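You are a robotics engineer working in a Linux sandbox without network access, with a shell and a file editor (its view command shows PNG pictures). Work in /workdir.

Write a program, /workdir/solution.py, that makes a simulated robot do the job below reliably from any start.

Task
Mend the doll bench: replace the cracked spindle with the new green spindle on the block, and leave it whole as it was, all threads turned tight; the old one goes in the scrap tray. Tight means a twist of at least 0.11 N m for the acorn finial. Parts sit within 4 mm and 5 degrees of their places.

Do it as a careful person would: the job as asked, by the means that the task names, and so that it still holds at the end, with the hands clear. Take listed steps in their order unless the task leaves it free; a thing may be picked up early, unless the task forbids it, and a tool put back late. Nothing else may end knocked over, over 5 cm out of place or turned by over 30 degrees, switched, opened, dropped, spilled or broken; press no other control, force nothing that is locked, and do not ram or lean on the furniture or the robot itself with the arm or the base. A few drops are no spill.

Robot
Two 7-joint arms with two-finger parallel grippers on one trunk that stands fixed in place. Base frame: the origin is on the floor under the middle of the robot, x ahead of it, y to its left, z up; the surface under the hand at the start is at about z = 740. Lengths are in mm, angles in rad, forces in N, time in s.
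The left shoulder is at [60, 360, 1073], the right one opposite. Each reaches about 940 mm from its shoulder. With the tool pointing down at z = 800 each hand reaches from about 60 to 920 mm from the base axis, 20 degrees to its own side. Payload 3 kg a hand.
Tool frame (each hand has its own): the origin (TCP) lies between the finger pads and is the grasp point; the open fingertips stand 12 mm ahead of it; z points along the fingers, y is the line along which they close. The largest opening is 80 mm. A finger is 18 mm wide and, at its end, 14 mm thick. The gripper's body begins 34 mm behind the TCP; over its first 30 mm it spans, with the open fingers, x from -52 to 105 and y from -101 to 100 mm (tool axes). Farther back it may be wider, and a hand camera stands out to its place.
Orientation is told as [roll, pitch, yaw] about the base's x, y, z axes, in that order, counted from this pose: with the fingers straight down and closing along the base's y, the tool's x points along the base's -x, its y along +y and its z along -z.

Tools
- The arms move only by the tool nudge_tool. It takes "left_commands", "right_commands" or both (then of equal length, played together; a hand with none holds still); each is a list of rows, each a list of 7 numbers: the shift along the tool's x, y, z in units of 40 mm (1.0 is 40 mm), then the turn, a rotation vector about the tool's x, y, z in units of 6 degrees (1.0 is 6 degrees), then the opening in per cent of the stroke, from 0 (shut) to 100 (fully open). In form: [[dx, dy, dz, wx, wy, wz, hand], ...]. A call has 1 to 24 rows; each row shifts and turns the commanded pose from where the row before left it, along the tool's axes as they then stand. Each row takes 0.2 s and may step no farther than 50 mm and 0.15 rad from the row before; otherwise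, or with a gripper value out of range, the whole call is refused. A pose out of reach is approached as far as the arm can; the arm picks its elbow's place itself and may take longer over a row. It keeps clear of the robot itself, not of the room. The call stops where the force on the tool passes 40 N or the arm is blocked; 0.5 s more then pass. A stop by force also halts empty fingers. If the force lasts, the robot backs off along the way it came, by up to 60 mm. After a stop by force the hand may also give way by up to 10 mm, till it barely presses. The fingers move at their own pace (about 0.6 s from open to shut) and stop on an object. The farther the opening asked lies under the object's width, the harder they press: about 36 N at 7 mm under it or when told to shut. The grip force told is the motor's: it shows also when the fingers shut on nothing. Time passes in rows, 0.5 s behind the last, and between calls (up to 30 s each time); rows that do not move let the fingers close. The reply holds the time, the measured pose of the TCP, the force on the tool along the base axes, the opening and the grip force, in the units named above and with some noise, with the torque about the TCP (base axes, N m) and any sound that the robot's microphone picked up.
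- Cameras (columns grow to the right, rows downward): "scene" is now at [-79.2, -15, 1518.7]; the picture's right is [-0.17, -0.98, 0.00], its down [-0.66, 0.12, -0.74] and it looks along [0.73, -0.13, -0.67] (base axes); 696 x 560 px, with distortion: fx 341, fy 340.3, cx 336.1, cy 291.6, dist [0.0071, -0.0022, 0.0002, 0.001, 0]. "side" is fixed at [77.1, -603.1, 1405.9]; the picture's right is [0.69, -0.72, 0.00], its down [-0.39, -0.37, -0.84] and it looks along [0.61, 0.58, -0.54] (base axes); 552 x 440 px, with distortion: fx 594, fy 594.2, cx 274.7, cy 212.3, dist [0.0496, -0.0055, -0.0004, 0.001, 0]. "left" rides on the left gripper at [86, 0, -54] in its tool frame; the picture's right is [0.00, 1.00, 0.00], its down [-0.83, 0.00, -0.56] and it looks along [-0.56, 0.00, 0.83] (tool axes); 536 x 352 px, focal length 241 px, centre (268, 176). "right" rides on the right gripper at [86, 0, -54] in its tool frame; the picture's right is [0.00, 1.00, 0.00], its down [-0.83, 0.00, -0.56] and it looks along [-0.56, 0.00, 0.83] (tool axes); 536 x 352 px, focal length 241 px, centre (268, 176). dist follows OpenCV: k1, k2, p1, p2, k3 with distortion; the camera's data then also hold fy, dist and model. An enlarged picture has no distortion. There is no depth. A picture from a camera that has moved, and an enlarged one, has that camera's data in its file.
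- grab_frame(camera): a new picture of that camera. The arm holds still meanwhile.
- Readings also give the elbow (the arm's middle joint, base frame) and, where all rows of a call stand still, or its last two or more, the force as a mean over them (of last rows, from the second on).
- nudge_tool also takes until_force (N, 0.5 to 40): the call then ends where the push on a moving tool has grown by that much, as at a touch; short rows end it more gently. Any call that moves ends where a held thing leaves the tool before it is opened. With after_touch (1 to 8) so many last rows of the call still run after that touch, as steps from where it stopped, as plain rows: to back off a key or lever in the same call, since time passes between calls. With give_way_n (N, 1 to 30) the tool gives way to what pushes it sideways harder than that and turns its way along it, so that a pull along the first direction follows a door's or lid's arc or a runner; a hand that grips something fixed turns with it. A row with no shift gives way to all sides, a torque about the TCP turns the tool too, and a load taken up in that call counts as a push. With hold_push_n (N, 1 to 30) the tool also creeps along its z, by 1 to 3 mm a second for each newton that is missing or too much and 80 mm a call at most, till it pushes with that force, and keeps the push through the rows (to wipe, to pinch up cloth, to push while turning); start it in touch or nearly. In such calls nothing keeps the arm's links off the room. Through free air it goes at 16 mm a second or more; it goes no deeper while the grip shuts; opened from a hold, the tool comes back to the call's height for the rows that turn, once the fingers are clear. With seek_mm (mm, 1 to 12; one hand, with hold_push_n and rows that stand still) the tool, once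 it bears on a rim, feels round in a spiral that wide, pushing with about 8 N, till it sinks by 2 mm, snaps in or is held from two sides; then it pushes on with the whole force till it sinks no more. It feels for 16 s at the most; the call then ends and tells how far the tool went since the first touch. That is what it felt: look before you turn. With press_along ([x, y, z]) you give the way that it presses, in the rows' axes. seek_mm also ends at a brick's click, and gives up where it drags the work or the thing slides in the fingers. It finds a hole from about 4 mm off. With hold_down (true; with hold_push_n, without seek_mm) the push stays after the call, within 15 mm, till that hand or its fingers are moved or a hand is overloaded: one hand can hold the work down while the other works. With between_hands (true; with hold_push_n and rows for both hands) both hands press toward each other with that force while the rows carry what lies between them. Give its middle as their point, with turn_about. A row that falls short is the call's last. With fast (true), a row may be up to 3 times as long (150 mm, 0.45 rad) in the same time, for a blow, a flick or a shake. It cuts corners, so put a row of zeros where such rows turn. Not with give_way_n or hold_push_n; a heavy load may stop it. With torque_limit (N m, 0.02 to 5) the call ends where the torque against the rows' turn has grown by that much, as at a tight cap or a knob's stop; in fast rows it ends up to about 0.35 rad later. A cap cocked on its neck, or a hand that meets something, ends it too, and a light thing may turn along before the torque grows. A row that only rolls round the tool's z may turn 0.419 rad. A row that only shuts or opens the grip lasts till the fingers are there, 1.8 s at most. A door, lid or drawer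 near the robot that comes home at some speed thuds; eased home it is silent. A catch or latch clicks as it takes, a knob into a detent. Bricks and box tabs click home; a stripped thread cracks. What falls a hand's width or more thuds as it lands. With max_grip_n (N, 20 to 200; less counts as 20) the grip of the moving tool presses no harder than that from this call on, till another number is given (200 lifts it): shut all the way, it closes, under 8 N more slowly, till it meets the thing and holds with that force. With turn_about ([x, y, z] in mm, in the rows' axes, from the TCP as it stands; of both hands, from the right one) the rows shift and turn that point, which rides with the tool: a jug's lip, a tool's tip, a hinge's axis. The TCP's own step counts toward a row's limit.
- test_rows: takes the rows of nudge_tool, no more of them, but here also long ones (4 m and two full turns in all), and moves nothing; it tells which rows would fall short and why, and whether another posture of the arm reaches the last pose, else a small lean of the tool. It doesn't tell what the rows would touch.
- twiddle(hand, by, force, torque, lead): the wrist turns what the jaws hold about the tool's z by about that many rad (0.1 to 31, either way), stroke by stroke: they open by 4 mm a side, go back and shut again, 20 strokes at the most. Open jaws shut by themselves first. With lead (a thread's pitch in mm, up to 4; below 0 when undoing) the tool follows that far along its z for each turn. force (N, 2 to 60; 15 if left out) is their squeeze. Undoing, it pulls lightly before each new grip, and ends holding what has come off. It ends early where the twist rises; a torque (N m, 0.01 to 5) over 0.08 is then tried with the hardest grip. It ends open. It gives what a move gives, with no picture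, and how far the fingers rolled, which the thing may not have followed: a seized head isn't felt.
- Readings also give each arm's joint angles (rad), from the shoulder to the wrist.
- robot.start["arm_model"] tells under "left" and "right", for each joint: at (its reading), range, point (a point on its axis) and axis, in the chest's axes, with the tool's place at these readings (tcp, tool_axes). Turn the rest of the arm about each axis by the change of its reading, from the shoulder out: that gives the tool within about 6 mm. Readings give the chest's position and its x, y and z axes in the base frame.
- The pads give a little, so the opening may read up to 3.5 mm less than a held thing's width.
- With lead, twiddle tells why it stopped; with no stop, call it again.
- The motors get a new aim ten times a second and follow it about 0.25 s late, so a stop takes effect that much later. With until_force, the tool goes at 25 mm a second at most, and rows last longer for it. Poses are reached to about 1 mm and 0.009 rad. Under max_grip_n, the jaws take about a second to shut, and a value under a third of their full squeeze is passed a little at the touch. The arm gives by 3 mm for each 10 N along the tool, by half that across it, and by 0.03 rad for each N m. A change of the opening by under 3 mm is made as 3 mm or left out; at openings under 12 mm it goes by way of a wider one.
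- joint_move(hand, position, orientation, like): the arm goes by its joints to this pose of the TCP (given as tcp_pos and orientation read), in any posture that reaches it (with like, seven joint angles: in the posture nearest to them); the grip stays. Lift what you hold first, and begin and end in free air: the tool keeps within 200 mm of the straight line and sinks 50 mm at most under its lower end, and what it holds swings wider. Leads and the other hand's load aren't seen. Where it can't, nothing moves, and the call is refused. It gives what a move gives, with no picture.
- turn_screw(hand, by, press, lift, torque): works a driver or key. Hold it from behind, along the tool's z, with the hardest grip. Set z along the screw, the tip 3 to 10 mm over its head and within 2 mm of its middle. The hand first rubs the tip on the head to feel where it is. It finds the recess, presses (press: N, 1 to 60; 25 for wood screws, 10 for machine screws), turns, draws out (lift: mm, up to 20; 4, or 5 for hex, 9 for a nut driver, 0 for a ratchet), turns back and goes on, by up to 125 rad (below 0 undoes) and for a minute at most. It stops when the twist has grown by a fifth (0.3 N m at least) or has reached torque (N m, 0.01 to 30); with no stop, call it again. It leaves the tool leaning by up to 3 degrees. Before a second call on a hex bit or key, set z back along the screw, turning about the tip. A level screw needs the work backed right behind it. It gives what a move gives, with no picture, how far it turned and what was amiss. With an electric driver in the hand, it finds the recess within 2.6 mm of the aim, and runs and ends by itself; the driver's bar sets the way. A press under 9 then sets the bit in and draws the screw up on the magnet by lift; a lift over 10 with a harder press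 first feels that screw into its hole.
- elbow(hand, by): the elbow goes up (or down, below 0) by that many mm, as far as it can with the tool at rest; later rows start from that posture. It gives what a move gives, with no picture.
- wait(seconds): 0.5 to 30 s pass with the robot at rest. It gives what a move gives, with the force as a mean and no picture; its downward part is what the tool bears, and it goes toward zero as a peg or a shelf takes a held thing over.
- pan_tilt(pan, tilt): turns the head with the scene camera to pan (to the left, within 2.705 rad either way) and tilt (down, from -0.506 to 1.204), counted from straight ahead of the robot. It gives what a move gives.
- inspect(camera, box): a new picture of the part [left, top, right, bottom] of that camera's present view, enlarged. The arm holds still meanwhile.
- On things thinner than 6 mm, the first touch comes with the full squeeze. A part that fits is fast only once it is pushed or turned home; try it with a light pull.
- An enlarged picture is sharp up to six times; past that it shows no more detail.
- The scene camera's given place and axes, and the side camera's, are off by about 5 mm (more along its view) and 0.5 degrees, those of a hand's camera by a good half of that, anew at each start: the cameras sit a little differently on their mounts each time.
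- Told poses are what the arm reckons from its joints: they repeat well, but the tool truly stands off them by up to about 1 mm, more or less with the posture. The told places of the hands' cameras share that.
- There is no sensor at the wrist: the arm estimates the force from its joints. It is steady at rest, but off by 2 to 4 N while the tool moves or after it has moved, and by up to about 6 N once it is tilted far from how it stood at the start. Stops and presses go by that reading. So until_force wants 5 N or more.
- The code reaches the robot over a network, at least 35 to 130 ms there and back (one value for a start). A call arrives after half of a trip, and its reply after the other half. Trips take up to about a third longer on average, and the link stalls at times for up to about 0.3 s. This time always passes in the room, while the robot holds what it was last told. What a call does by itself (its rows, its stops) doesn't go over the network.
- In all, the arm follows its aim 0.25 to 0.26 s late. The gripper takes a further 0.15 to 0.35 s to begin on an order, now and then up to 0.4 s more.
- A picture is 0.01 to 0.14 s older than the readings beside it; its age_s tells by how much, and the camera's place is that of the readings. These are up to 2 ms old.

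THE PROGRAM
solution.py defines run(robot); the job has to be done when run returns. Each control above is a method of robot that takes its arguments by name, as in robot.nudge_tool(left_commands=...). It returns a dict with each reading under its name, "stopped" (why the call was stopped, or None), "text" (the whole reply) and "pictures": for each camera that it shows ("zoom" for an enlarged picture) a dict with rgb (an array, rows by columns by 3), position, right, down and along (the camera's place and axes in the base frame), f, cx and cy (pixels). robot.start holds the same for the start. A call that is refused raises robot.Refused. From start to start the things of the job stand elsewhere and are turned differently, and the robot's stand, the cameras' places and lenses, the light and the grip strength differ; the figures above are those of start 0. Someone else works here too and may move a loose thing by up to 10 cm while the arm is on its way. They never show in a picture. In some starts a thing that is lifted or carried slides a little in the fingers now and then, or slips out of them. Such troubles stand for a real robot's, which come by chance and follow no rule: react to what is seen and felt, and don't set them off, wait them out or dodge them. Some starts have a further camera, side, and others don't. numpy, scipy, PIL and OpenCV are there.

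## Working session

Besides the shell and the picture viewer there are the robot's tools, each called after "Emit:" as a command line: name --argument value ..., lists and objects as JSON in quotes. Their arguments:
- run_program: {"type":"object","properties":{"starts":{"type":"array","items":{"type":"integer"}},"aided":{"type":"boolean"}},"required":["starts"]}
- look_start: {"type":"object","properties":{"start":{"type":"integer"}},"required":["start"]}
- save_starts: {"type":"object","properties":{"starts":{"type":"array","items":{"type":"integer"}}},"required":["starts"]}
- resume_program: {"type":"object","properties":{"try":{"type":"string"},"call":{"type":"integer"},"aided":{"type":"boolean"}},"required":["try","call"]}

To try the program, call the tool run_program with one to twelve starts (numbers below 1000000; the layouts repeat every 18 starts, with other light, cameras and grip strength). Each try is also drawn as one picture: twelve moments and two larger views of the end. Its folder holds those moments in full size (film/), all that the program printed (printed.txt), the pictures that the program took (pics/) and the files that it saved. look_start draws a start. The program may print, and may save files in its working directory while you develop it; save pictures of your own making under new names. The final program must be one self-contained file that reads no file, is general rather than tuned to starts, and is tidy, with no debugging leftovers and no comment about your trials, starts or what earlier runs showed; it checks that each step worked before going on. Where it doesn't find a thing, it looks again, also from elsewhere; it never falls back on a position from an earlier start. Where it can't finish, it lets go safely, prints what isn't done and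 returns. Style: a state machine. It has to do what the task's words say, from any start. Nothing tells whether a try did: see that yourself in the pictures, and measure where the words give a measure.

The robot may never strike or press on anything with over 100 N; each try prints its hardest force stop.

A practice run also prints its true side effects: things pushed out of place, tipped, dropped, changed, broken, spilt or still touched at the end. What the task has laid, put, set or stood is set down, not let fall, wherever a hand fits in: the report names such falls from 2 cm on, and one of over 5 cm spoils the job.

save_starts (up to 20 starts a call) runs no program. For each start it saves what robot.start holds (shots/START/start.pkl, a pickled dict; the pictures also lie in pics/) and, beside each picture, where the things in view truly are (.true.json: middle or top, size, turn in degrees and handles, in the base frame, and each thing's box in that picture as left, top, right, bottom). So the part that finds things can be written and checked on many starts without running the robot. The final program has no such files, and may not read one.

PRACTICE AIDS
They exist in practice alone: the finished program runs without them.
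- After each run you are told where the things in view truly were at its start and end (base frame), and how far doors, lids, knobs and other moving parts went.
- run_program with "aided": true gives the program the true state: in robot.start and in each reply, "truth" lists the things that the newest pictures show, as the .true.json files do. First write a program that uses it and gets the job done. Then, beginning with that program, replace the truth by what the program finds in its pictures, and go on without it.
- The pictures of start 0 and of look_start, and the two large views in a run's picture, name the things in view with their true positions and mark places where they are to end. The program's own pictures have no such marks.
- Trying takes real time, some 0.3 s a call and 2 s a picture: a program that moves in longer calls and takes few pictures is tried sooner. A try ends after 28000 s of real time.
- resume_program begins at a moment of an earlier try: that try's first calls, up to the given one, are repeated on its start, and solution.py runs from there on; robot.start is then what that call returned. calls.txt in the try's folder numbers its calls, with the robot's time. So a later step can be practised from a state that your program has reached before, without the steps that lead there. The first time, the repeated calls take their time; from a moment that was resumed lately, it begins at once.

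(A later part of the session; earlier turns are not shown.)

```bash
cd /workdir; sed -n 330,402p dev/src/p8_job.py; cat dev/src/p7_plans.py
```

```text
        hand.move(raised(start, part.clear), 5)

    def draw_out(self, part, goal, cant):
        """One pull on a spindle, from the height at which the palm meets its tip."""
        hand = self.worker
        self.lower_onto(hand, raised(goal, 11))
        hand.sink(goal, 5)
        start = at_height(goal, hand.pose[2, 3] + 0.5)
        hand.move(start)
        hand.shut()
        cant *= np.sign(start[:3, 1] @ self.bench.pose[:3, 1])
        canted = start @ pose(PAD_MIDDLE) @ turn("x", cant) @ pose(-PAD_MIDDLE)
        stop = hand.follow([canted] + [raised(canted, h) for h in np.arange(0, 22.6, 1.25)])
        force = hand.resting_force()
        if not stop and force > -7 and abs(hand.width - part.width) < 2:
            hand.load, hand.grip = part, HANGING
            part.put_on(None)
        else:
            hand.open(24)
            hand.move(raised(goal, HOVER))

    def release(self, hand, where, base=None):
        """Opens the hand on the held part, which is then at that pose, and rises."""
        part = hand.load
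        hand.open(part.width + 14)
        hand.load, part.pose = None, where
        if base:
            part.put_on(base, np.linalg.inv(base.pose) @ where)
        hand.move(raised(hand.aim, HOVER), 15)

    def park(self, hand):
        scene, part = self.scene, hand.load
        where = self.plan.parking_pose(hand)
        scene.travel(hand, raised(where @ part.set_down(hand.grip)[1], 30))
        scene.check_grip(hand, scene.look(hand))
        rest, tool = part.set_down(hand.grip)
        hand.reach(raised(where @ tool, 8), 10)
        hand.reach(raised(where @ tool, -0.7), 3)
        self.release(hand, where @ rest)
        scene.refind(part, hand)

    def lay(self, hand, laying):
        """Lays the spindle down; a hanging one is stood on its foot and tipped between the fingers."""
        part, first = hand.load, laying.arc[0]
        self.scene.travel(hand, raised(first, 45))
        hand.move(raised(first, 6), 12)
        stop = hand.follow([raised(first, 2), *laying.arc], max_grip_n=20)
        if stop and gap(hand.pose, laying.arc[-1])[0] > 20:
            raise Setback(f"laying the spindle down was stopped: {stop}")
        self.release(hand, laying.spindle)
        self.scene.refind(part, hand)

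    # ---- putting parts on the bench

    def loose_seat(self, part):
        return raised(part.seat, THREAD_LENGTH * (part in self.scene.finials))

    def over_seat(self, seat, height, back=0.0):
        """The worker's pose with its load this far over a seat, and toward the bench's rear."""
        return self.bench.pose @ pose((0, back, height)) @ seat @ np.linalg.inv(self.worker.grip)

    def height_over(self, seat):
        return self.worker.pose[2, 3] - self.over_seat(seat, 0)[2, 3]

    def fit_part(self, part, seat):
        """Brings the held part down into this seat on the bench and lets go of it there."""
        hand, scene = self.worker, self.scene
        yaws = inward(part) if part in scene.finials else np.arange(0, 360, 10 if part.round else 360) * DEG
        seats = [seat @ turn("z", yaw) for yaw in yaws]
        seat = seats[scene.by_room(hand, [self.over_seat(seat, 0) for seat in seats],
                                   opening=part.width + 14, touch=self.bench.members())[0]]
        enter = self.plug_in if part is scene.new else self.set_on if part.round else self.slide_on
        above = STUD_TOP + 28 - seat[2, 3]


# --------------------------------------------------------------------------------- plans

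HOLD_TILT = -64 * DEG
HANGING = np.linalg.inv(tool_pose(UP * SPINDLE_GRIP_Z, 0))     # the grip on a pulled spindle
LYING_GRASPS = [np.linalg.inv(LYING) @ tool_pose((-28, 0, 13 + 0.1 * tilt), yaw, tilt * DEG)
                for yaw in (0, np.pi) for tilt in (0, 14, 26)]
Laying = namedtuple("Laying", "spindle arc")    # its pose when laid, and the tool's way there


def moved(points, poses):
    """The points as each of the poses places them."""
    return np.asarray(points, float) @ poses[:, :3, :3].transpose(0, 2, 1) + poses[:, None, :3, 3]


def short_of(values, wanted):
    return np.maximum(wanted - values, 0)


def hold_poses(bench, spot):
    """The holder's way onto this spot of the seat: back and high, back, over it, on it."""
    x, y = spot
    return [bench @ tool_pose((x, y, SEAT_Z + z), np.pi / 2, HOLD_TILT)
            for y, z in ((-140, 130), (-100, 30), (y, 30), (y, 15.5))]


def layings(middle, grip):
    """The ways to lay a spindle down from this grip, with its middle over that pose.

    One that hangs is stood on its foot and tipped over; it then turns about the fingertips.
    """
    spindle = middle @ LYING
    if abs(grip[2, 2]) < 0.9:
        return [Laying(spindle, [spindle @ np.linalg.inv(grip)])]
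    length = grip[2, 3] - 10.5
    tips = [(SPINDLE_LENGTH / 2 - length * np.sin(lean), 0, length * np.cos(lean) + 4 * np.sin(lean))
            for lean in np.linspace(27, 77, 11) * DEG]
    return [Laying(spindle, [middle @ tool_pose(tip, np.pi * (side > 0), side * tilt) @ pose(-10 * UP)
                             for tip, tilt in zip(tips, np.linspace(27, last_tilt, 11) * DEG)])
            for side, last_tilt in ((1, 27), (1, 14), (1, 0), (-1, 0))]


class Planner:
    """Chooses where the bench, the parts and the hands go."""

    def __init__(self, scene, worker, holder):
        self.scene, self.worker, self.holder = scene, worker, holder
        self.thread_spot = (-30 * holder.side, -60)     # leaves room round both finials

    @property
    def pull_spot(self):
        x = self.scene.cracked.seat[0, 3]
        return x - 17 * np.sign(x), -27

    def on_holders_side(self, poses):
        return (np.linalg.inv(self.scene.bench.pose) @ poses)[..., 1, 3] < -60

    def lookout(self, side, distance, height):
        """A clear pose of the worker whose camera sees the bench from that side, or None."""
        bench = self.scene.bench.pose
        yaw = heading(bench[:3, 0]) + side + np.pi
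        place = bench[:3, 3] - distance * level(yaw) + UP * height
        homeward = level(heading(self.worker.arm.shoulder - place))
        goals = [tool_pose(place + homeward * back, yaw) for back in range(0, 121, 20)]
        room = self.scene.clearance(self.worker, goals, 60, slack=0.25)
        return next((goal for goal, free in zip(goals, room) if free > 20), None)

    def watch_pose(self):
        """A pose of the holder whose camera faces the bench's back."""
        bench = self.scene.bench.pose
        goals = [bench @ turn("z", a * DEG) @ tool_pose((0, -215, 250), np.pi / 2, -42 * DEG)
                 for a in (0, 10, -10, 20, -20)]
        room = self.scene.clearance(self.holder, goals, 80, slack=0.25, alone=True)
        return goals[int(np.argmax(np.minimum(room, 25)))]

    def bench_way(self, goal):
        """Poses of the bench on the clearest of a few ways to the goal, and the room it leaves."""
        scene, bench = self.scene, self.scene.bench
        start, end = (np.array([*apply(where, BENCH_MIDDLE), heading(where[:3, 0])])
                      for where in (bench.pose, goal))
        end[3] = start[3] + wrapped(end[3] - start[3])
        points = skin(bench.whole())
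        best, most = None, -np.inf
        for shifted, turned in ((0.5, 0.5), (1, 0), (0, 1), (0.5, 0), (1, 0.5)):
            via = start + (end - start) * (shifted, shifted, 0, turned)
            way = [bench.pose]
            for a, b in ((start, via), (via, end)):
                count = int(max(np.linalg.norm(b[:3] - a[:3]) / 14, abs(b[3] - a[3]) / 0.08)) + 1
                way += [pose(row[:3]) @ turn("z", row[3]) @ pose(-BENCH_MIDDLE)
                        for row in np.linspace(a, b, count + 1)[1:]]
            swept = moved(points, np.array(way))
            room = np.minimum(scene.distance(swept, bench.members()).min(1),
                              scene.map.inland(swept[:, points[:, 2] < 5]).min(1))
            room = room.min() + max(0, 15 - room[0])
            if room > most + 3:
                best, most = way, room
            if room > 25:
                break
        return best, most

    def work_pose(self):
        """The nearest pose of the bench at which both hands work with ease."""
        scene, bench = self.scene, self.scene.bench
        now, members = bench.pose, bench.members()
        goals, costs = [], []
        for facing in (60, 70, 80, 90, 100):
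            yaw = -self.holder.side * facing * DEG - np.pi / 2
            for shift in itertools.product(range(-260, 261, 20), range(-260, 261, 20), [0]):
                goals.append(pose(apply(now, BENCH_MIDDLE) + shift) @ turn("z", yaw) @ pose(-BENCH_MIDDLE))
                costs.append(np.linalg.norm(shift) + 40 * abs(wrapped(yaw - heading(now[:3, 0]))))
        goals, costs = np.array(goals), np.array(costs)

        def demand(values, least, wanted):
            nonlocal goals, costs
            costs = (costs + 200 * short_of(values, wanted) / (wanted - least))[values > least]
            goals = goals[values > least]
            if not len(goals):
                raise Setback("there is no place to work on the bench")

        posts = [(x, 0, 250) for x in POST_XS]
        reach = np.linalg.norm((moved(posts, goals) - self.worker.arm.shoulder)[..., :2], axis=2)
        demand(np.minimum(770 - reach.max(1), reach.min(1) - 380), 0, 35)
        demand(scene.map.inland(moved(bench.skin[bench.skin[:, 2] < 5], goals)).min(1), 25, 50)
        demand(scene.distance(moved(bench.skin, goals), members).min(1), 12, 45)
        demand(scene.map.distance(moved(posts, goals)).min(1), 110, 140)
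        demand(scene.new.distance(moved([(x, 0, 100) for x in (-88, 0, 88)], goals)).min(1), 70, 150)
        for step in (hold_poses(np.eye(4), self.pull_spot)[3], *hold_poses(np.eye(4), self.thread_spot)[1::2]):
            demand(self.holder.arm.solve(goals @ step)[1], 0.3, 0.55)
            demand(scene.clearance(self.holder, goals @ step, 24, skip=members, alone=True), 5, 15)
        order = np.argsort(costs)[:60]
        goals, costs = goals[order], costs[order]
        demand(np.array([self.bench_way(goal)[1] for goal in goals]), 8, 22)
        best, least = None, np.inf
        for i in np.argsort(costs)[:12]:
            if costs[i] < least:
                bench.settle(goals[i])
                room = self.scrap_room()
                bench.settle(now)
                if costs[i] + 15 * max(0, 15 - room) < least:
                    best, least = goals[i], costs[i] + 15 * max(0, 15 - room)
        return best

    def home_pose(self, first):
        """The nearest pose to its first one that the bench can be brought to."""
        shifts = sorted(itertools.product(range(-100, 101, 20), range(-100, 101, 20), [0]),
                        key=np.linalg.norm)
        goals = (pose(shift) @ first for shift in shifts)
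        return next((goal for goal in goals if self.bench_way(goal)[1] > 4), self.scene.bench.pose)

    def bare_poses(self, near, radius):
        """Level poses, turned all ways, on bare table within this distance of a point."""
        spots = self.scene.map.spots
        spots = spots[(np.rint(spots / 10) % 2 == 0).all(1)]
        spots = spots[np.linalg.norm(spots - near[:2], axis=1) < radius]
        turns = np.array([turn("z", a * DEG) for a in range(0, 360, 30)])
        return (np.array([pose((*spot, TABLE_Z)) for spot in spots])[:, None] @ turns).reshape(-1, 4, 4)

    def parking_pose(self, hand):
        """Where to put down the held part, with room left for the boards that come off next."""
        scene = self.scene
        try:
            for board in (scene.rail, scene.crest):
                if board.base is scene.cracked.base is scene.bench:
                    grasp = max(board.grasps(), key=lambda g: hand.arm.solve(board.pose @ [g])[1])
                    board.pose = self.free_spot(hand, board, np.linalg.inv(grasp))
            return self.free_spot(hand, hand.load, hand.grip)
        except Setback:
            scene.bench.settle(scene.bench.pose)
            return self.free_spot(hand, hand.load, hand.grip)
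        finally:
            scene.bench.settle(scene.bench.pose)

    def free_spot(self, hand, part, grip):
        """A level pose on bare table for a part in this grip: near by and out of the way."""
        scene, worker = self.scene, self.worker
        rest, tool = part.set_down(grip)
        next_grasp = min(part.awkward_grasps(rest),
                         key=lambda grasp: awkwardness(grasp) - 100 * grasp[:3, 1] @ tool[:3, 1])
        poses, body = self.bare_poses(worker.arm.shoulder, 770), apply(rest, part.skin)
        feet = moved(body[body[:, 2] < 5], poses)
        inland, apart = scene.map.inland(feet).min(1), scene.distance(feet, [part]).min(1)
        free = (inland > 25) & (apart > 14)
        poses, feet, inland, apart = poses[free], feet[free], inland[free], apart[free]
        goals, again = poses @ tool, poses @ rest @ next_grasp
        turning = abs(wrapped(np.arctan2(-goals[:, 0, 1], goals[:, 1, 1]) - yaw_of(hand.aim)))
        reach = np.linalg.norm((poses[:, :3, 3] - worker.arm.shoulder)[:, :2], axis=1)
        costs = (np.linalg.norm((goals - hand.aim)[:, :2, 3], axis=1) + 25 * turning
                 + 3 * short_of(inland, 90) + 0.4 * short_of(apart, 48) ** 2
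                 + 3 * short_of(scene.map.distance(feet + 150 * UP).max(1), 200)
                 + 2 * short_of(scene.bench.distance(poses[:, :3, 3] + 60 * UP), 200)
                 + 2 * short_of(700, reach) + 600 * self.on_holders_side(poses))
        options = {"opening": part.opening(next_grasp), "skip": [part], "slack": 0.25, "laden": False}
        order, best, least = np.argsort(costs), None, np.inf
        for first in range(0, len(order), 400):
            batch = order[first:first + 400]
            if costs[batch[0]] > least:
                break
            room = np.minimum(scene.clearance(hand, goals[batch], **options),
                              scene.clearance(worker, again[batch], alone=True, **options))
            twist = sum(abs(each.arm.solve(there[batch])[0][:, 4])
                        for each, there in ((hand, goals), (worker, again)))
            totals = np.where(room > 5, costs[batch] + 20 * short_of(room, 22) + 150 * twist, np.inf)
            if totals.min() < least:
                best, least = poses[batch[totals.argmin()]], totals.min()
        if best is None:
            raise Setback(f"there is no place to put down the {part.name}")
        return best

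    def laying_room(self, hand, layings, alone=False, touch=()):
        return np.minimum(*(self.scene.clearance(hand, [laying.arc[end] for laying in layings], 24, touch,
                                                 [self.scene.cracked], 0.2, alone, laden=False)
                            for end in (0, -1)))

    def tray_laying(self, hand, grip, alone=False):
        """The best way to lay a spindle in the tray from this grip, and the room it leaves."""
        tray = self.scene.tray
        outline = [(54, 0, 0), (-54, 0, 0), *itertools.product((-42, -18), (-28, 28), [0])]
        options, margins = [], []
        for x, y, yaw in itertools.product((-14, 0, 14), (-14, 0, 14), range(0, 360, 20)):
            middle = pose((x, y, TRAY_FLOOR)) @ turn("z", yaw * DEG)
            margin = (TRAY_SIZE - 3 - abs(apply(middle, outline)[:, :2])).min()
            if margin > 8:
                options += layings(tray.pose @ middle, grip)
                margins += [margin] * (len(options) - len(margins))
        room = np.minimum(self.laying_room(hand, options, alone, [tray]), 18)
        best = int(np.argmax(room + 0.4 * np.minimum(margins, 20)))
        return options[best], room[best]

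    def scrap_grasps(self, hand):
        """The grasps on a lying spindle with which this hand has most room at the tray, and that room."""
        rooms = [self.tray_laying(hand, np.linalg.inv(grasp), True)[1] for grasp in LYING_GRASPS]
        return [grasp for grasp, room in zip(LYING_GRASPS, rooms) if room > max(rooms) - 5], max(rooms)

    def scrap_room(self):
        """The room that is left at the tray, less some if it takes the holder to get there."""
        room = self.tray_laying(self.worker, HANGING, alone=True)[1]
        return room if room > 11 else max(room, self.scrap_grasps(self.holder)[1] - 7)

    def handover_laying(self, giver, taker):
        """A way to lay the spindle on the table where the other hand can pick it up."""
        scene = self.scene
        middles = self.bare_poses(taker.arm.shoulder, 760)
        middles = middles[np.linalg.norm((middles[:, :3, 3] - giver.arm.shoulder)[:, :2], axis=1) < 760]
        around = moved(list(itertools.product((-55, 0, 55), (-25, 25), [5])), middles)
        space = np.minimum(scene.map.inland(around) - 25, scene.distance(around)).min(1)
        order = np.argsort(-space)[:300]
        options = [laying for middle in middles[order] for laying in layings(middle, giver.grip)]
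        space = np.repeat(space[order], len(options) // len(order))
        picks = [scene.clearance(taker, [laying.spindle @ grasp for laying in options], 30,
                                 slack=0.25, alone=True) for grasp in self.scrap_grasps(taker)[0]]
        room = np.minimum(self.laying_room(giver, options), np.max(picks, axis=0))
        if room.max() < 3:
            raise Setback("there is no place to hand the spindle over")
        return options[int(np.argmax(np.minimum(room, 14) + 0.1 * np.minimum(space, 70)))]
```

```bash
cd /workdir; cat dev/src/p4_hand.py dev/src/p5_room.py dev/src/p6_scene.py
```

```text
# --------------------------------------------------------------------------------- hands

RATED_GRIP = 36.0
PAD_MIDDLE = np.array([0.0, 0.0, 3.5])


class Setback(Exception):
    """A step went wrong in a way that a fresh look and another try may mend."""


class Hand:
    """One arm with its gripper and camera. It is moved on from the pose it was last told."""

    def __init__(self, robot, name, readings):
        self.robot, self.name, self.readings = robot, name, readings
        chest = pose(readings["chest position"], np.array(readings["chest axes"]).T)
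        self.arm = Arm(readings["arm_model"][name], chest)
        self.side = np.sign(self.arm.shoulder[1])
        self.camera = Camera(name, readings["pictures"][name], self.pose)
        self.aim = self.pose
        self.opening = min(self.width, 80.0)
        self.hardest = RATED_GRIP
        self.load = None        # the part held,
        self.grip = None        # and its pose in the tool frame

    def read(self, key):
        return np.array(self.readings[f"{self.name}_{key}"], float)

    @property
    def pose(self):
        axes = Rotation.from_euler("xyz", self.read("orientation")).as_matrix()
        return pose(self.read("tcp_pos"), axes * (-1, 1, -1))

    @property
    def width(self):
        return float(self.read("gripper_width"))

    def call(self, control, /, **arguments):
        reply = getattr(self.robot, control)(**arguments)
        self.readings.update(reply)
        return reply

    def play(self, steps, **options):
        """One row for each (pose, opening); returns why the rows were stopped, if they were."""
        for first in range(0, len(steps), 24):
            rows = []
            for goal, self.opening in steps[first:first + 24]:
                step = np.linalg.inv(self.aim) @ goal
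                turning = Rotation.from_matrix(step[:3, :3]).as_rotvec(degrees=True)
                rows.append(np.round([*step[:3, 3] / 40, *turning / 6, self.opening / 0.8], 7).tolist())
                self.aim = goal
            reply = self.call("nudge_tool", **{f"{self.name}_commands": rows}, **options)
            stop = reply["stopped"] or ("out of reach" if "out of reach" in reply["text"] else None)
            if stop or "hold_push_n" in options:
                self.aim = self.pose
            if stop:
                return stop
        return None

    def follow(self, path, opening=None, **options):
        opening = self.opening if opening is None else opening
        return self.play([(where, opening) for where in path + path[-1:]], **options)

    def reach(self, goal, step=20.0, **options):
        """A straight move that may end at a touch."""
        return self.follow(self.arm.between(self.aim, goal, step, step * 0.006), **options)

    def go(self, path, opening=None):
        """A move through free air, which has to arrive."""
        stop = self.follow(path, opening)
        shift, angle = gap(self.pose, path[-1])
        if not stop and (shift > 1.3 or angle > 0.013):
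            self.aim = self.pose
            stop = self.reach(path[-1], 10)
        if stop:
            raise Setback(f"the {self.name} hand was stopped: {stop}")

    def move(self, goal, step=20.0, opening=None):
        self.go(self.arm.between(self.aim, goal, step, min(step * 0.006, 0.14)), opening)

    def lift_elbow(self):
        """Brings the elbow back up if it has drifted aside, as all clearances count on that."""
        joints = np.vstack([self.read("joint angles"), self.arm.solve(self.aim[None])[0]])
        now, wanted = self.arm.chain(joints)[0][:, 3]
        if np.linalg.norm(wanted - now) > 70:
            self.call("elbow", hand=self.name, by=float(abs(wanted[2] - now[2]) + 12))

    def open(self, width):
        self.play([(self.aim, width)])

    def shut(self, force=None):
        """Grips with about this force, or else as hard as it can."""
        limit = force * RATED_GRIP / self.hardest if force else 200
        self.play([(self.aim, 0.0)] * 2, max_grip_n=limit)
        if not force:
            self.hardest = max(float(self.read("finger_force")), 20.0)

    def roll(self, start, angle):
        """Poses from the start on that turn the hand about its own line, anticlockwise from above."""
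        count = int(abs(angle) / 0.41) + 1
        return [start @ turn("z", -angle * i / count) for i in range(1, count + 1)]

    def push(self, force, line=None, **options):
        """Presses straight down with this force, on the plumb line through a pose if given."""
        where = self.aim if line is None else at_height(line, self.aim[2, 3])
        along = [float(x) for x in -where[2, :3]]
        return self.play([(where, self.opening)] * 3, hold_push_n=force, press_along=along, **options)

    def sink(self, goal, force):
        """Goes down in short steps till it is at the goal or meets this force."""
        free = self.read("wrist_force")[2]
        for where in self.arm.between(self.aim, goal, 4, 0.1):
            stop = self.follow([where])
            if stop:
                raise Setback(f"the {self.name} hand was stopped: {stop}")
            if self.read("wrist_force")[2] - free > force:
                return

    def resting_force(self):
        """The upward force on the tool, at rest."""
        self.call("wait", seconds=0.5)
        return float(self.read("wrist_force")[2])

    def balls(self, joints, tools, opening=None):
        extra = finger_balls(self.width if opening is None else opening)
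        return self.arm.balls(joints, tools, extra)

    def balls_now(self):
        middles, radii = self.balls(self.read("joint angles")[None], self.pose[None])
        return middles[0], radii


# -------------------------------------------------------------- the things and their room

HOVER = 62.0    # the height over a grasp at which a hand stops to look


def lean_of(grasp):
    """How far a part in this grasp leans on the table when the hand tilts all it can there."""
    tilt, extra = tilt_of(grasp), 19 * DEG * (grasp[2, 3] > 60)
    return tilt - np.clip(tilt, -29 * DEG - extra, 46 * DEG + extra)


def awkwardness(grasp):
    return abs(grasp[0, 3]) / 5 + 12 * abs(tilt_of(grasp)) + 90 * abs(lean_of(grasp))


class Thing:
    """Something on the table: its shape, its last known pose and the parts that it carries."""

    def __init__(self, name, shape):
        self.name, self.shape, self.pose = name, shape, None
        self.boxes, self.skin = bounds(shape), skin(shape)
        self.round = np.ptp(self.boxes[..., 0]) < 50
        self.riders = []
        self.base = None            # the thing that it rides on,
        self.rest = None            # and its pose in that thing's frame

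    def members(self):
        return [self] + self.riders

    def solids(self):
        return placed(self.shape, self.pose)

    def whole(self):
        """Its shape with those of its riders."""
        return self.shape + [solid for part in self.riders for solid in placed(part.shape, part.rest)]

    def settle(self, where):
        self.pose = where
        for part in self.riders:
            part.pose = where @ part.rest

    def distance(self, points):
        local = apply(np.linalg.inv(self.pose), points)
        squares = np.full(local.shape[:-1], np.inf)
        for low, high in self.boxes:
            outside = np.maximum(np.maximum(low - local, local - high), 0)
            squares = np.minimum(squares, np.einsum("...i,...i", outside, outside))
        return np.sqrt(squares)


class Part(Thing):
    """A piece of the bench, with its seat there and the way it is gripped."""

    def __init__(self, name, shape, seat, grip_z, width, clear):
        super().__init__(name, shape)
        self.seat = pose(seat)      # its pose in the bench's frame
        self.grip_z = grip_z        # of the grasp point above its foot
        self.width = width          # what the jaws read on it
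        self.clear = clear          # the lift that frees it from the bench

    def put_on(self, base, rest=None):
        if self.base:
            self.base.riders.remove(self)
        self.base, self.rest = base, rest
        if base:
            base.riders.append(self)
            self.pose = None if base.pose is None else base.pose @ rest

    def grasps(self):
        """Tool poses on the upright part, in its own frame."""
        return [tool_pose(UP * self.grip_z, a * DEG) for a in range(0, 360, 10 if self.round else 180)]

    def awkward_grasps(self, rest):
        """Tilted and off-centre ones, to fetch the part out of a tight spot or to stand it up."""
        tilts = np.array([-28, -14, 0, 15, 30, 45] + [55] * (self.shape is ACORN)) * DEG
        heights = 1 + 12 * np.cos(tilts) + 9 * abs(np.sin(tilts))
        if stands(rest):
            xs = [0] if self.round else np.linspace(-94, 94, 9)
            heights += self.grip_z - 13
        else:
            rest, xs = (LYING, (-38, -20, 10, 40)) if self.shape is SPINDLE else (ACORN_LYING, [4])
        yaws = np.arange(0, 360, 15 if self.round and stands(rest) else 180) * DEG
        to_part = UPRIGHT if stands(rest) else np.linalg.inv(rest)
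        return [to_part @ tool_pose((x, 0, z), yaw, tilt)
                for x in xs for yaw in yaws for z, tilt in zip(heights, tilts)]

    def askew_grasps(self, rest):
        """Those for a long part with no room to either side; shutting, the jaws turn it."""
        to_part = UPRIGHT if stands(rest) else np.linalg.inv(LYING)
        return [to_part @ tool_pose((x, 0, 17), (yaw + half_turn) * DEG, tilt * DEG)
                for x in (-15, 15) for yaw in (-58, -45, -30, 30, 45, 58) for half_turn in (0, 180)
                for tilt in (-28, -14, 0, 15, 30, 45) if abs(yaw) < 50 or self.round]

    def opening(self, grasp):
        """The jaws' opening on the way to a grasp; it is wide where they close askew."""
        return 80 if abs(grasp[2 if self.round else 0, 1]) > 0.3 else max(self.width + 17, 30)

    def set_down(self, grip):
        """How the part will rest when set down from this grip, and the tool's pose for that.

        A spindle that can't be brought upright is laid; a finial that leans rights itself.
        """
        grasp = np.linalg.inv(grip)
        if not lean_of(grasp):
            return UPRIGHT, grasp
        if self.shape is SPINDLE:
            return LYING, LYING @ grasp
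        return UPRIGHT, tool_pose(UP * 18, yaw_of(grasp), tilt_of(grasp) - lean_of(grasp))

    def fallen_rests(self):
        if self.shape is ACORN:
            return [UPRIGHT] + [turn("z", a * DEG) @ ACORN_LYING for a in range(0, 360, 45)]
        return [UPRIGHT] + [LYING] * (self.shape is SPINDLE)


class Room:
    """Tells how much clearance poses of a hand leave, and finds ways between them."""

    def __init__(self, hands, things):
        self.hands, self.things, self.map = hands, things, None

    def standing(self, skip=()):
        held = [hand.load for hand in self.hands]
        return [t for t in self.things if t.pose is not None and t not in held and t not in skip]

    def solids(self, skip=()):
        return [solid for thing in self.standing(skip) for solid in thing.solids()]

    def distance(self, points, skip=()):
        result = self.map.distance(points) if self.map else np.full(points.shape[:-1], 500.0)
        for thing in self.standing(skip):
            result = np.minimum(result, thing.distance(points))
        return result

    def clearance(self, hand, goals, opening=None, touch=(), skip=(), slack=0.12, alone=False,
                  laden=True):
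        """For each goal the least gap to anything; far below 0 where it is out of easy reach.

        Fingers and load may meet the things in touch; those in skip count for nothing.
        """
        goals = np.array(goals)
        joints, slacks = hand.arm.solve(goals)
        middles, radii = hand.balls(joints, goals, opening)
        body, fingers = slice(0, -14), slice(-14, None)
        gaps = [self.distance(middles[:, body], skip) - radii[body],
                middles[:, body, 2] - radii[body] - TABLE_Z + 5,
                self.distance(middles[:, fingers], [*skip, *touch]) - radii[fingers]]
        if hand.load and laden:
            points = apply(hand.grip, hand.load.skin) @ goals[:, :3, :3].transpose(0, 2, 1)
            points += goals[:, None, :3, 3]
            gaps.append(self.distance(points, [*skip, *touch]))
            middles = np.concatenate([middles, points[:, ::3]], 1)
            radii = np.concatenate([radii, np.zeros(points[:, ::3].shape[1])])
        for other in self.hands:
            if other is not hand and not alone:
                gaps += [np.linalg.norm(middles - middle, axis=2) - radii - radius
                         for middle, radius in zip(*other.balls_now())]
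        return np.where(slacks > slack, np.hstack(gaps).min(1), 100 * slacks - 200)

    def access(self, hand, goals, **options):
        """The room that the hand has at each goal and on its way down to it."""
        return np.min([self.clearance(hand, raised(np.array(goals), height), **options)
                       for height in np.linspace(0, HOVER, 4)], axis=0)

    def by_room(self, hand, goals, costs=0, **options):
        """The indices of the goals with room, those with much of it and little turning first."""
        room = self.access(hand, goals, **options)
        if room.max() < -2:
            raise Setback(f"the {hand.name} hand has no room at {goals[0][:3, 3].round()}")
        now = hand.arm.unwound_yaw(hand.aim)
        turning = np.array([abs(hand.arm.unwound_yaw(goal) - now) for goal in goals])
        order = np.argsort(1.5 * turning + costs - np.minimum(room, 25))
        return order[room[order] >= -2]

    def way(self, hand, goal, opening=None):
        """The corners of the shortest clear way, straight or level at some height, or None."""
        start = hand.aim
        low, high = sorted((start[2, 3], goal[2, 3]))
        heights = [high, low] + [z for z in np.arange(low + 30, 1200, 40) if z < high]
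        heights += list(np.arange(high + 30, 1200, 40))
        ways = [[start, goal]]
        ways += [[start, at_height(start, z), at_height(goal, z), goal] for z in heights]
        best, most = None, -20
        for way in ways:
            path = sum((hand.arm.between(a, b, 15, 0.15) for a, b in zip(way, way[1:])), [start])
            room = self.clearance(hand, path, opening, slack=0.03)
            wanted = np.full(len(room), 22.0)
            for end, spot in ((0, start), (-1, goal)):
                away = np.linalg.norm((np.array(path) - spot)[:, :2, 3], axis=1)
                wanted = np.minimum(wanted, room[end] - 3 + 0.5 * away)
            lack = (room - wanted).min()
            if lack > most and room.min() > min(2, room[0], room[-1]) - 3.5:
                best, most = way, lack
            if lack >= 0:
                break
        return best

    def travel(self, hand, goal, opening=None):
        way, path = self.way(hand, goal, opening), []
        if way is None:
            raise Setback(f"the {hand.name} hand has no clear way to {goal[:3, 3].round()}")
        for a, b in zip(way, way[1:]):
            if max(gap(a, b)) > 0.01 or b is goal:
                path += path[-1:] + hand.arm.between(a, b, 42, 0.14)
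        joints = hand.arm.solve(np.array(path))[0]
        swings_elbow = np.ptp(joints[:, 4]) > 0.5 and joints[:, 5].min() < 0.9
        count = 4 if swings_elbow else len(path)
        hand.lift_elbow()
        for first in range(0, len(path), count):
            hand.go(path[first:first + count], opening)
            hand.lift_elbow()


# ----------------------------------------------------------------------------- the scene

FOUND = 0.5             # the share of an outline that has to be seen to believe a fit
ALL_SPOTS = np.array(list(itertools.product(range(330, 1050, 6), range(-750, 750, 6), [TABLE_Z])))
BENCH_MIDDLE = np.array([0.0, -32.5, 0.0])


def spots_near(where, radius):
    return ALL_SPOTS[np.linalg.norm((ALL_SPOTS - where[:3, 3])[:, :2], axis=1) < radius]


class Scene(Room):
    """The things of the job, found in pictures and followed from there on."""

    def __init__(self, hands, head_camera):
        self.head_camera = head_camera
        self.bench = Thing("bench", FRAME)
        self.tray = Thing("tray", TRAY)
        self.stand = Thing("block", STAND)
        self.spindles = [Part("spindle", SPINDLE, (x, 0, SPINDLE_Z), SPINDLE_GRIP_Z, 10.8, 22)
                         for x in SPINDLE_XS]
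        self.new = Part("new spindle", SPINDLE, (0, 0, SPINDLE_Z), SPINDLE_GRIP_Z, 10.8, 22)
        self.rail = Part("rail", RAIL, (0, 0, RAIL_Z), 14, 21.0, 48)
        self.crest = Part("crest board", CREST, (0, 0, CREST_Z), 20, 17.0, 36)
        self.finials = [Part("finial", ACORN, (x, 0, ACORN_Z), 16, 23.0, 20) for x in POST_XS]
        self.cracked = None
        for part in (*self.spindles, self.rail, self.crest, *self.finials):
            part.put_on(self.bench, part.seat)
        self.new.put_on(self.stand, IN_STAND)
        super().__init__(hands, [*self.bench.members(), self.tray, self.stand, self.new])

    def look(self, hand=None, at=None):
        """A view from a hand's camera or the head's, enlarged if there are points to look at."""
        camera = hand.camera if hand else self.head_camera
        call = (hand or self.hands[0]).call
        if at is None:
            picture = call("grab_frame", camera=camera.name)["pictures"][camera.name]
        else:
            picture = call("inspect", camera=camera.name, box=camera.box(at, hand.pose))["pictures"]["zoom"]
        return self.view_of(camera, picture, hand)

    def view_of(self, camera, picture, hand):
        fingers = placed(finger_solids(hand.width), hand.pose) if hand else []
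        balls = [ball for other in self.hands if other is not hand for ball in zip(*other.balls_now())]
        return View(camera, picture, fingers, balls)

    def look_at_back(self, hand):
        corners = itertools.product((-125, 125), (-15, 15), (55, 265))
        return self.look(hand, apply(self.bench.pose, list(corners)))

    def background(self, thing, skip=()):
        """The solids of all that isn't this thing or on it, held parts too."""
        held = [solid for hand in self.hands if hand.load not in (None, thing)
                for solid in placed(hand.load.shape, hand.pose @ hand.grip)]
        around = [self.tray] * (thing is self.cracked)
        return self.solids([*thing.members(), *around, *skip]) + held

    def track(self, thing, views, reach=20, calibrate=()):
        """Fits a thing near where it was; tells whether it is there."""
        foot, rest = footing(thing.pose), rest_of(thing.pose)
        play = ROUND_ON_TABLE if thing.round and stands(rest) else ON_TABLE
        errors = [camera.error for camera in calibrate]
        result = fit(placed(thing.whole(), rest), foot, views, play, self.background(thing),
                     reach, calibrate)
        needed = FOUND if gap(foot, result.pose)[0] > 4 else 0.6 * FOUND
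        if result.support < needed or result.count < 15:
            for camera, error in zip(calibrate, errors):
                camera.error = error
            return False
        thing.settle(footing(result.pose) @ rest)
        return True

    def search(self, thing, views, radius=np.inf):
        """Looks for a thing all over the table, or this far round where it was."""
        where = pose(UP * TABLE_Z) if thing.pose is None else thing.pose
        fits = find(placed(thing.whole(), rest_of(where)), views, spots_near(where, radius),
                    self.background(thing))
        best = max(fits, key=lambda result: result.support, default=Fit(None, 0, 0))
        if best.support > 0.4:
            thing.settle(best.pose @ rest_of(where))
        return best.support > 0.4

    def search_fallen(self, part, views, radius):
        """Looks for a part that may stand or lie on the table or the block."""
        spots = spots_near(part.pose, radius)
        floors = STAND_Z * (self.stand.distance(spots) < 1)
        best, most = None, FOUND
        for floor, rest in itertools.product(np.unique(floors), part.fallen_rests()):
            shape = placed(part.shape, raised(rest, floor))
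            others = self.background(part, [self.stand] if floor else [])
            for result in find(shape, views, spots[floors == floor], others):
                both, either = np.sum([view.overlap(placed(shape, result.pose), others) for view in views], 0)
                score = 0.7 * both / (either + 1) + 0.3 * result.support
                if score > most + 0.01:
                    best, most = result.pose @ raised(rest, floor), score
        if best is not None:
            part.settle(best)
        return best is not None

    def search_seat(self, part, views):
        """Looks for a part on the seat, where green on green shows only by its shading."""
        bench, others = self.bench.pose, self.background(part)
        others = [solid for solid in others if solid.corners[:, 2].max() > TABLE_Z + SEAT_Z + 1]
        tops = [(view.draw(placed([SEAT_TOP], bench))[0] > 0) & ~view.taken_by(others) for view in views]
        shifts = np.mgrid[-100:101:2.5, -34:34:1.5, 0:1].reshape(3, -1).T @ bench[:3, :3].T
        best, most = None, FOUND
        yaws = np.arange(0, 360, 360 if part.shape is ACORN else 3) * DEG
        for rest, yaw in itertools.product(part.fallen_rests()[part.shape is SPINDLE:], yaws):
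            where = bench @ pose((0, -45, SEAT_Z)) @ turn("z", yaw) @ rest
            scores = np.mean([view.relief(placed(part.shape, where), shifts, top)
                              for view, top in zip(views, tops)], 0)
            if scores.max() > most:
                best, most = pose(shifts[scores.argmax()]) @ where, scores.max()
        if best is not None:
            part.settle(best)
        return best is not None

    def locate(self, thing, views, radius):
        """Finds a thing, with what it stands on, up to this far from where it was."""
        carrier = self.stand if thing.base is self.stand else thing
        before = carrier.pose
        if self.search(carrier, views, radius) and self.track(thing, views):
            return True
        carrier.settle(before)
        return False

    def refind(self, thing, hand):
        """Sees from this hand where a thing is now; tells how far it has moved."""
        before = thing.pose
        view = self.look(hand)
        if hand.load:
            self.check_grip(hand, view)
        if not (self.track(thing, [view]) or self.locate(thing, [view], 130)):
            raise Setback(f"the {thing.name} isn't where it was")
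        shift, angle = gap(before, thing.pose)
        return shift + 100 * angle

    def check_grip(self, hand, view):
        """Follows the held part where the view shows that it has slid between the fingers."""
        part = hand.load
        if abs(hand.width - part.width) > 4:
            raise Setback(f"the {part.name} is no longer held")
        own = view.camera is hand.camera
        play = (0 if own else 3, 0.7 * own, 3, 0, 0.1 * (part not in self.finials), 0)
        result = fit(placed(part.shape, hand.grip), hand.pose, [view], play, self.background(part))
        slide = np.linalg.inv(hand.pose) @ result.pose
        foot = apply(hand.grip, part.skin[part.skin[:, 2] < 5])
        shift = np.linalg.norm(apply(slide, foot) - foot, axis=1).max()
        if result.support > FOUND and result.count >= 20 and shift > (4.0 if own else 0.4):
            hand.grip = slide @ hand.grip

    def on_bench(self, part, view):
        """The pose, in the bench's frame, in which the view shows a part on or over its seat."""
        perches = [(0, 0), (6, 0)] + [(12, pitch) for pitch in (-0.1, 0, 0.1)] * (not part.round)
        best = Fit(None, 0.6, 0)
        for lift, pitch in perches:
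            start = self.bench.pose @ raised(part.seat, lift) @ turn("y", pitch)
            result = fit(part.shape, start, [view], (1, 0.3, 8, 0, 0.1, 0), self.background(part), 20)
            if result.count >= 40 and result.support > best.support + 0.03:
                best = result
        if best.pose is None:
            return None
        rest = np.linalg.inv(self.bench.pose) @ best.pose
        return at_height(rest, max(rest[2, 3], part.seat[2, 3]))

    def crack_marks(self, view):
        """For each spindle, the share of its near side that isn't green."""
        marks = []
        for spindle in self.spindles:
            facing = heading(view.pose[:3, 3] - spindle.pose[:3, 3])
            points = [spindle.pose[:3, 3] + 5.5 * level(facing + a) + UP * z
                      for a in np.linspace(-0.7, 0.7, 9) for z in np.linspace(46, 78, 33)]
            marks.append(np.mean(1 - view.lookup(view.match[GREEN], view.project(points), 1)))
        return np.array(marks)
```

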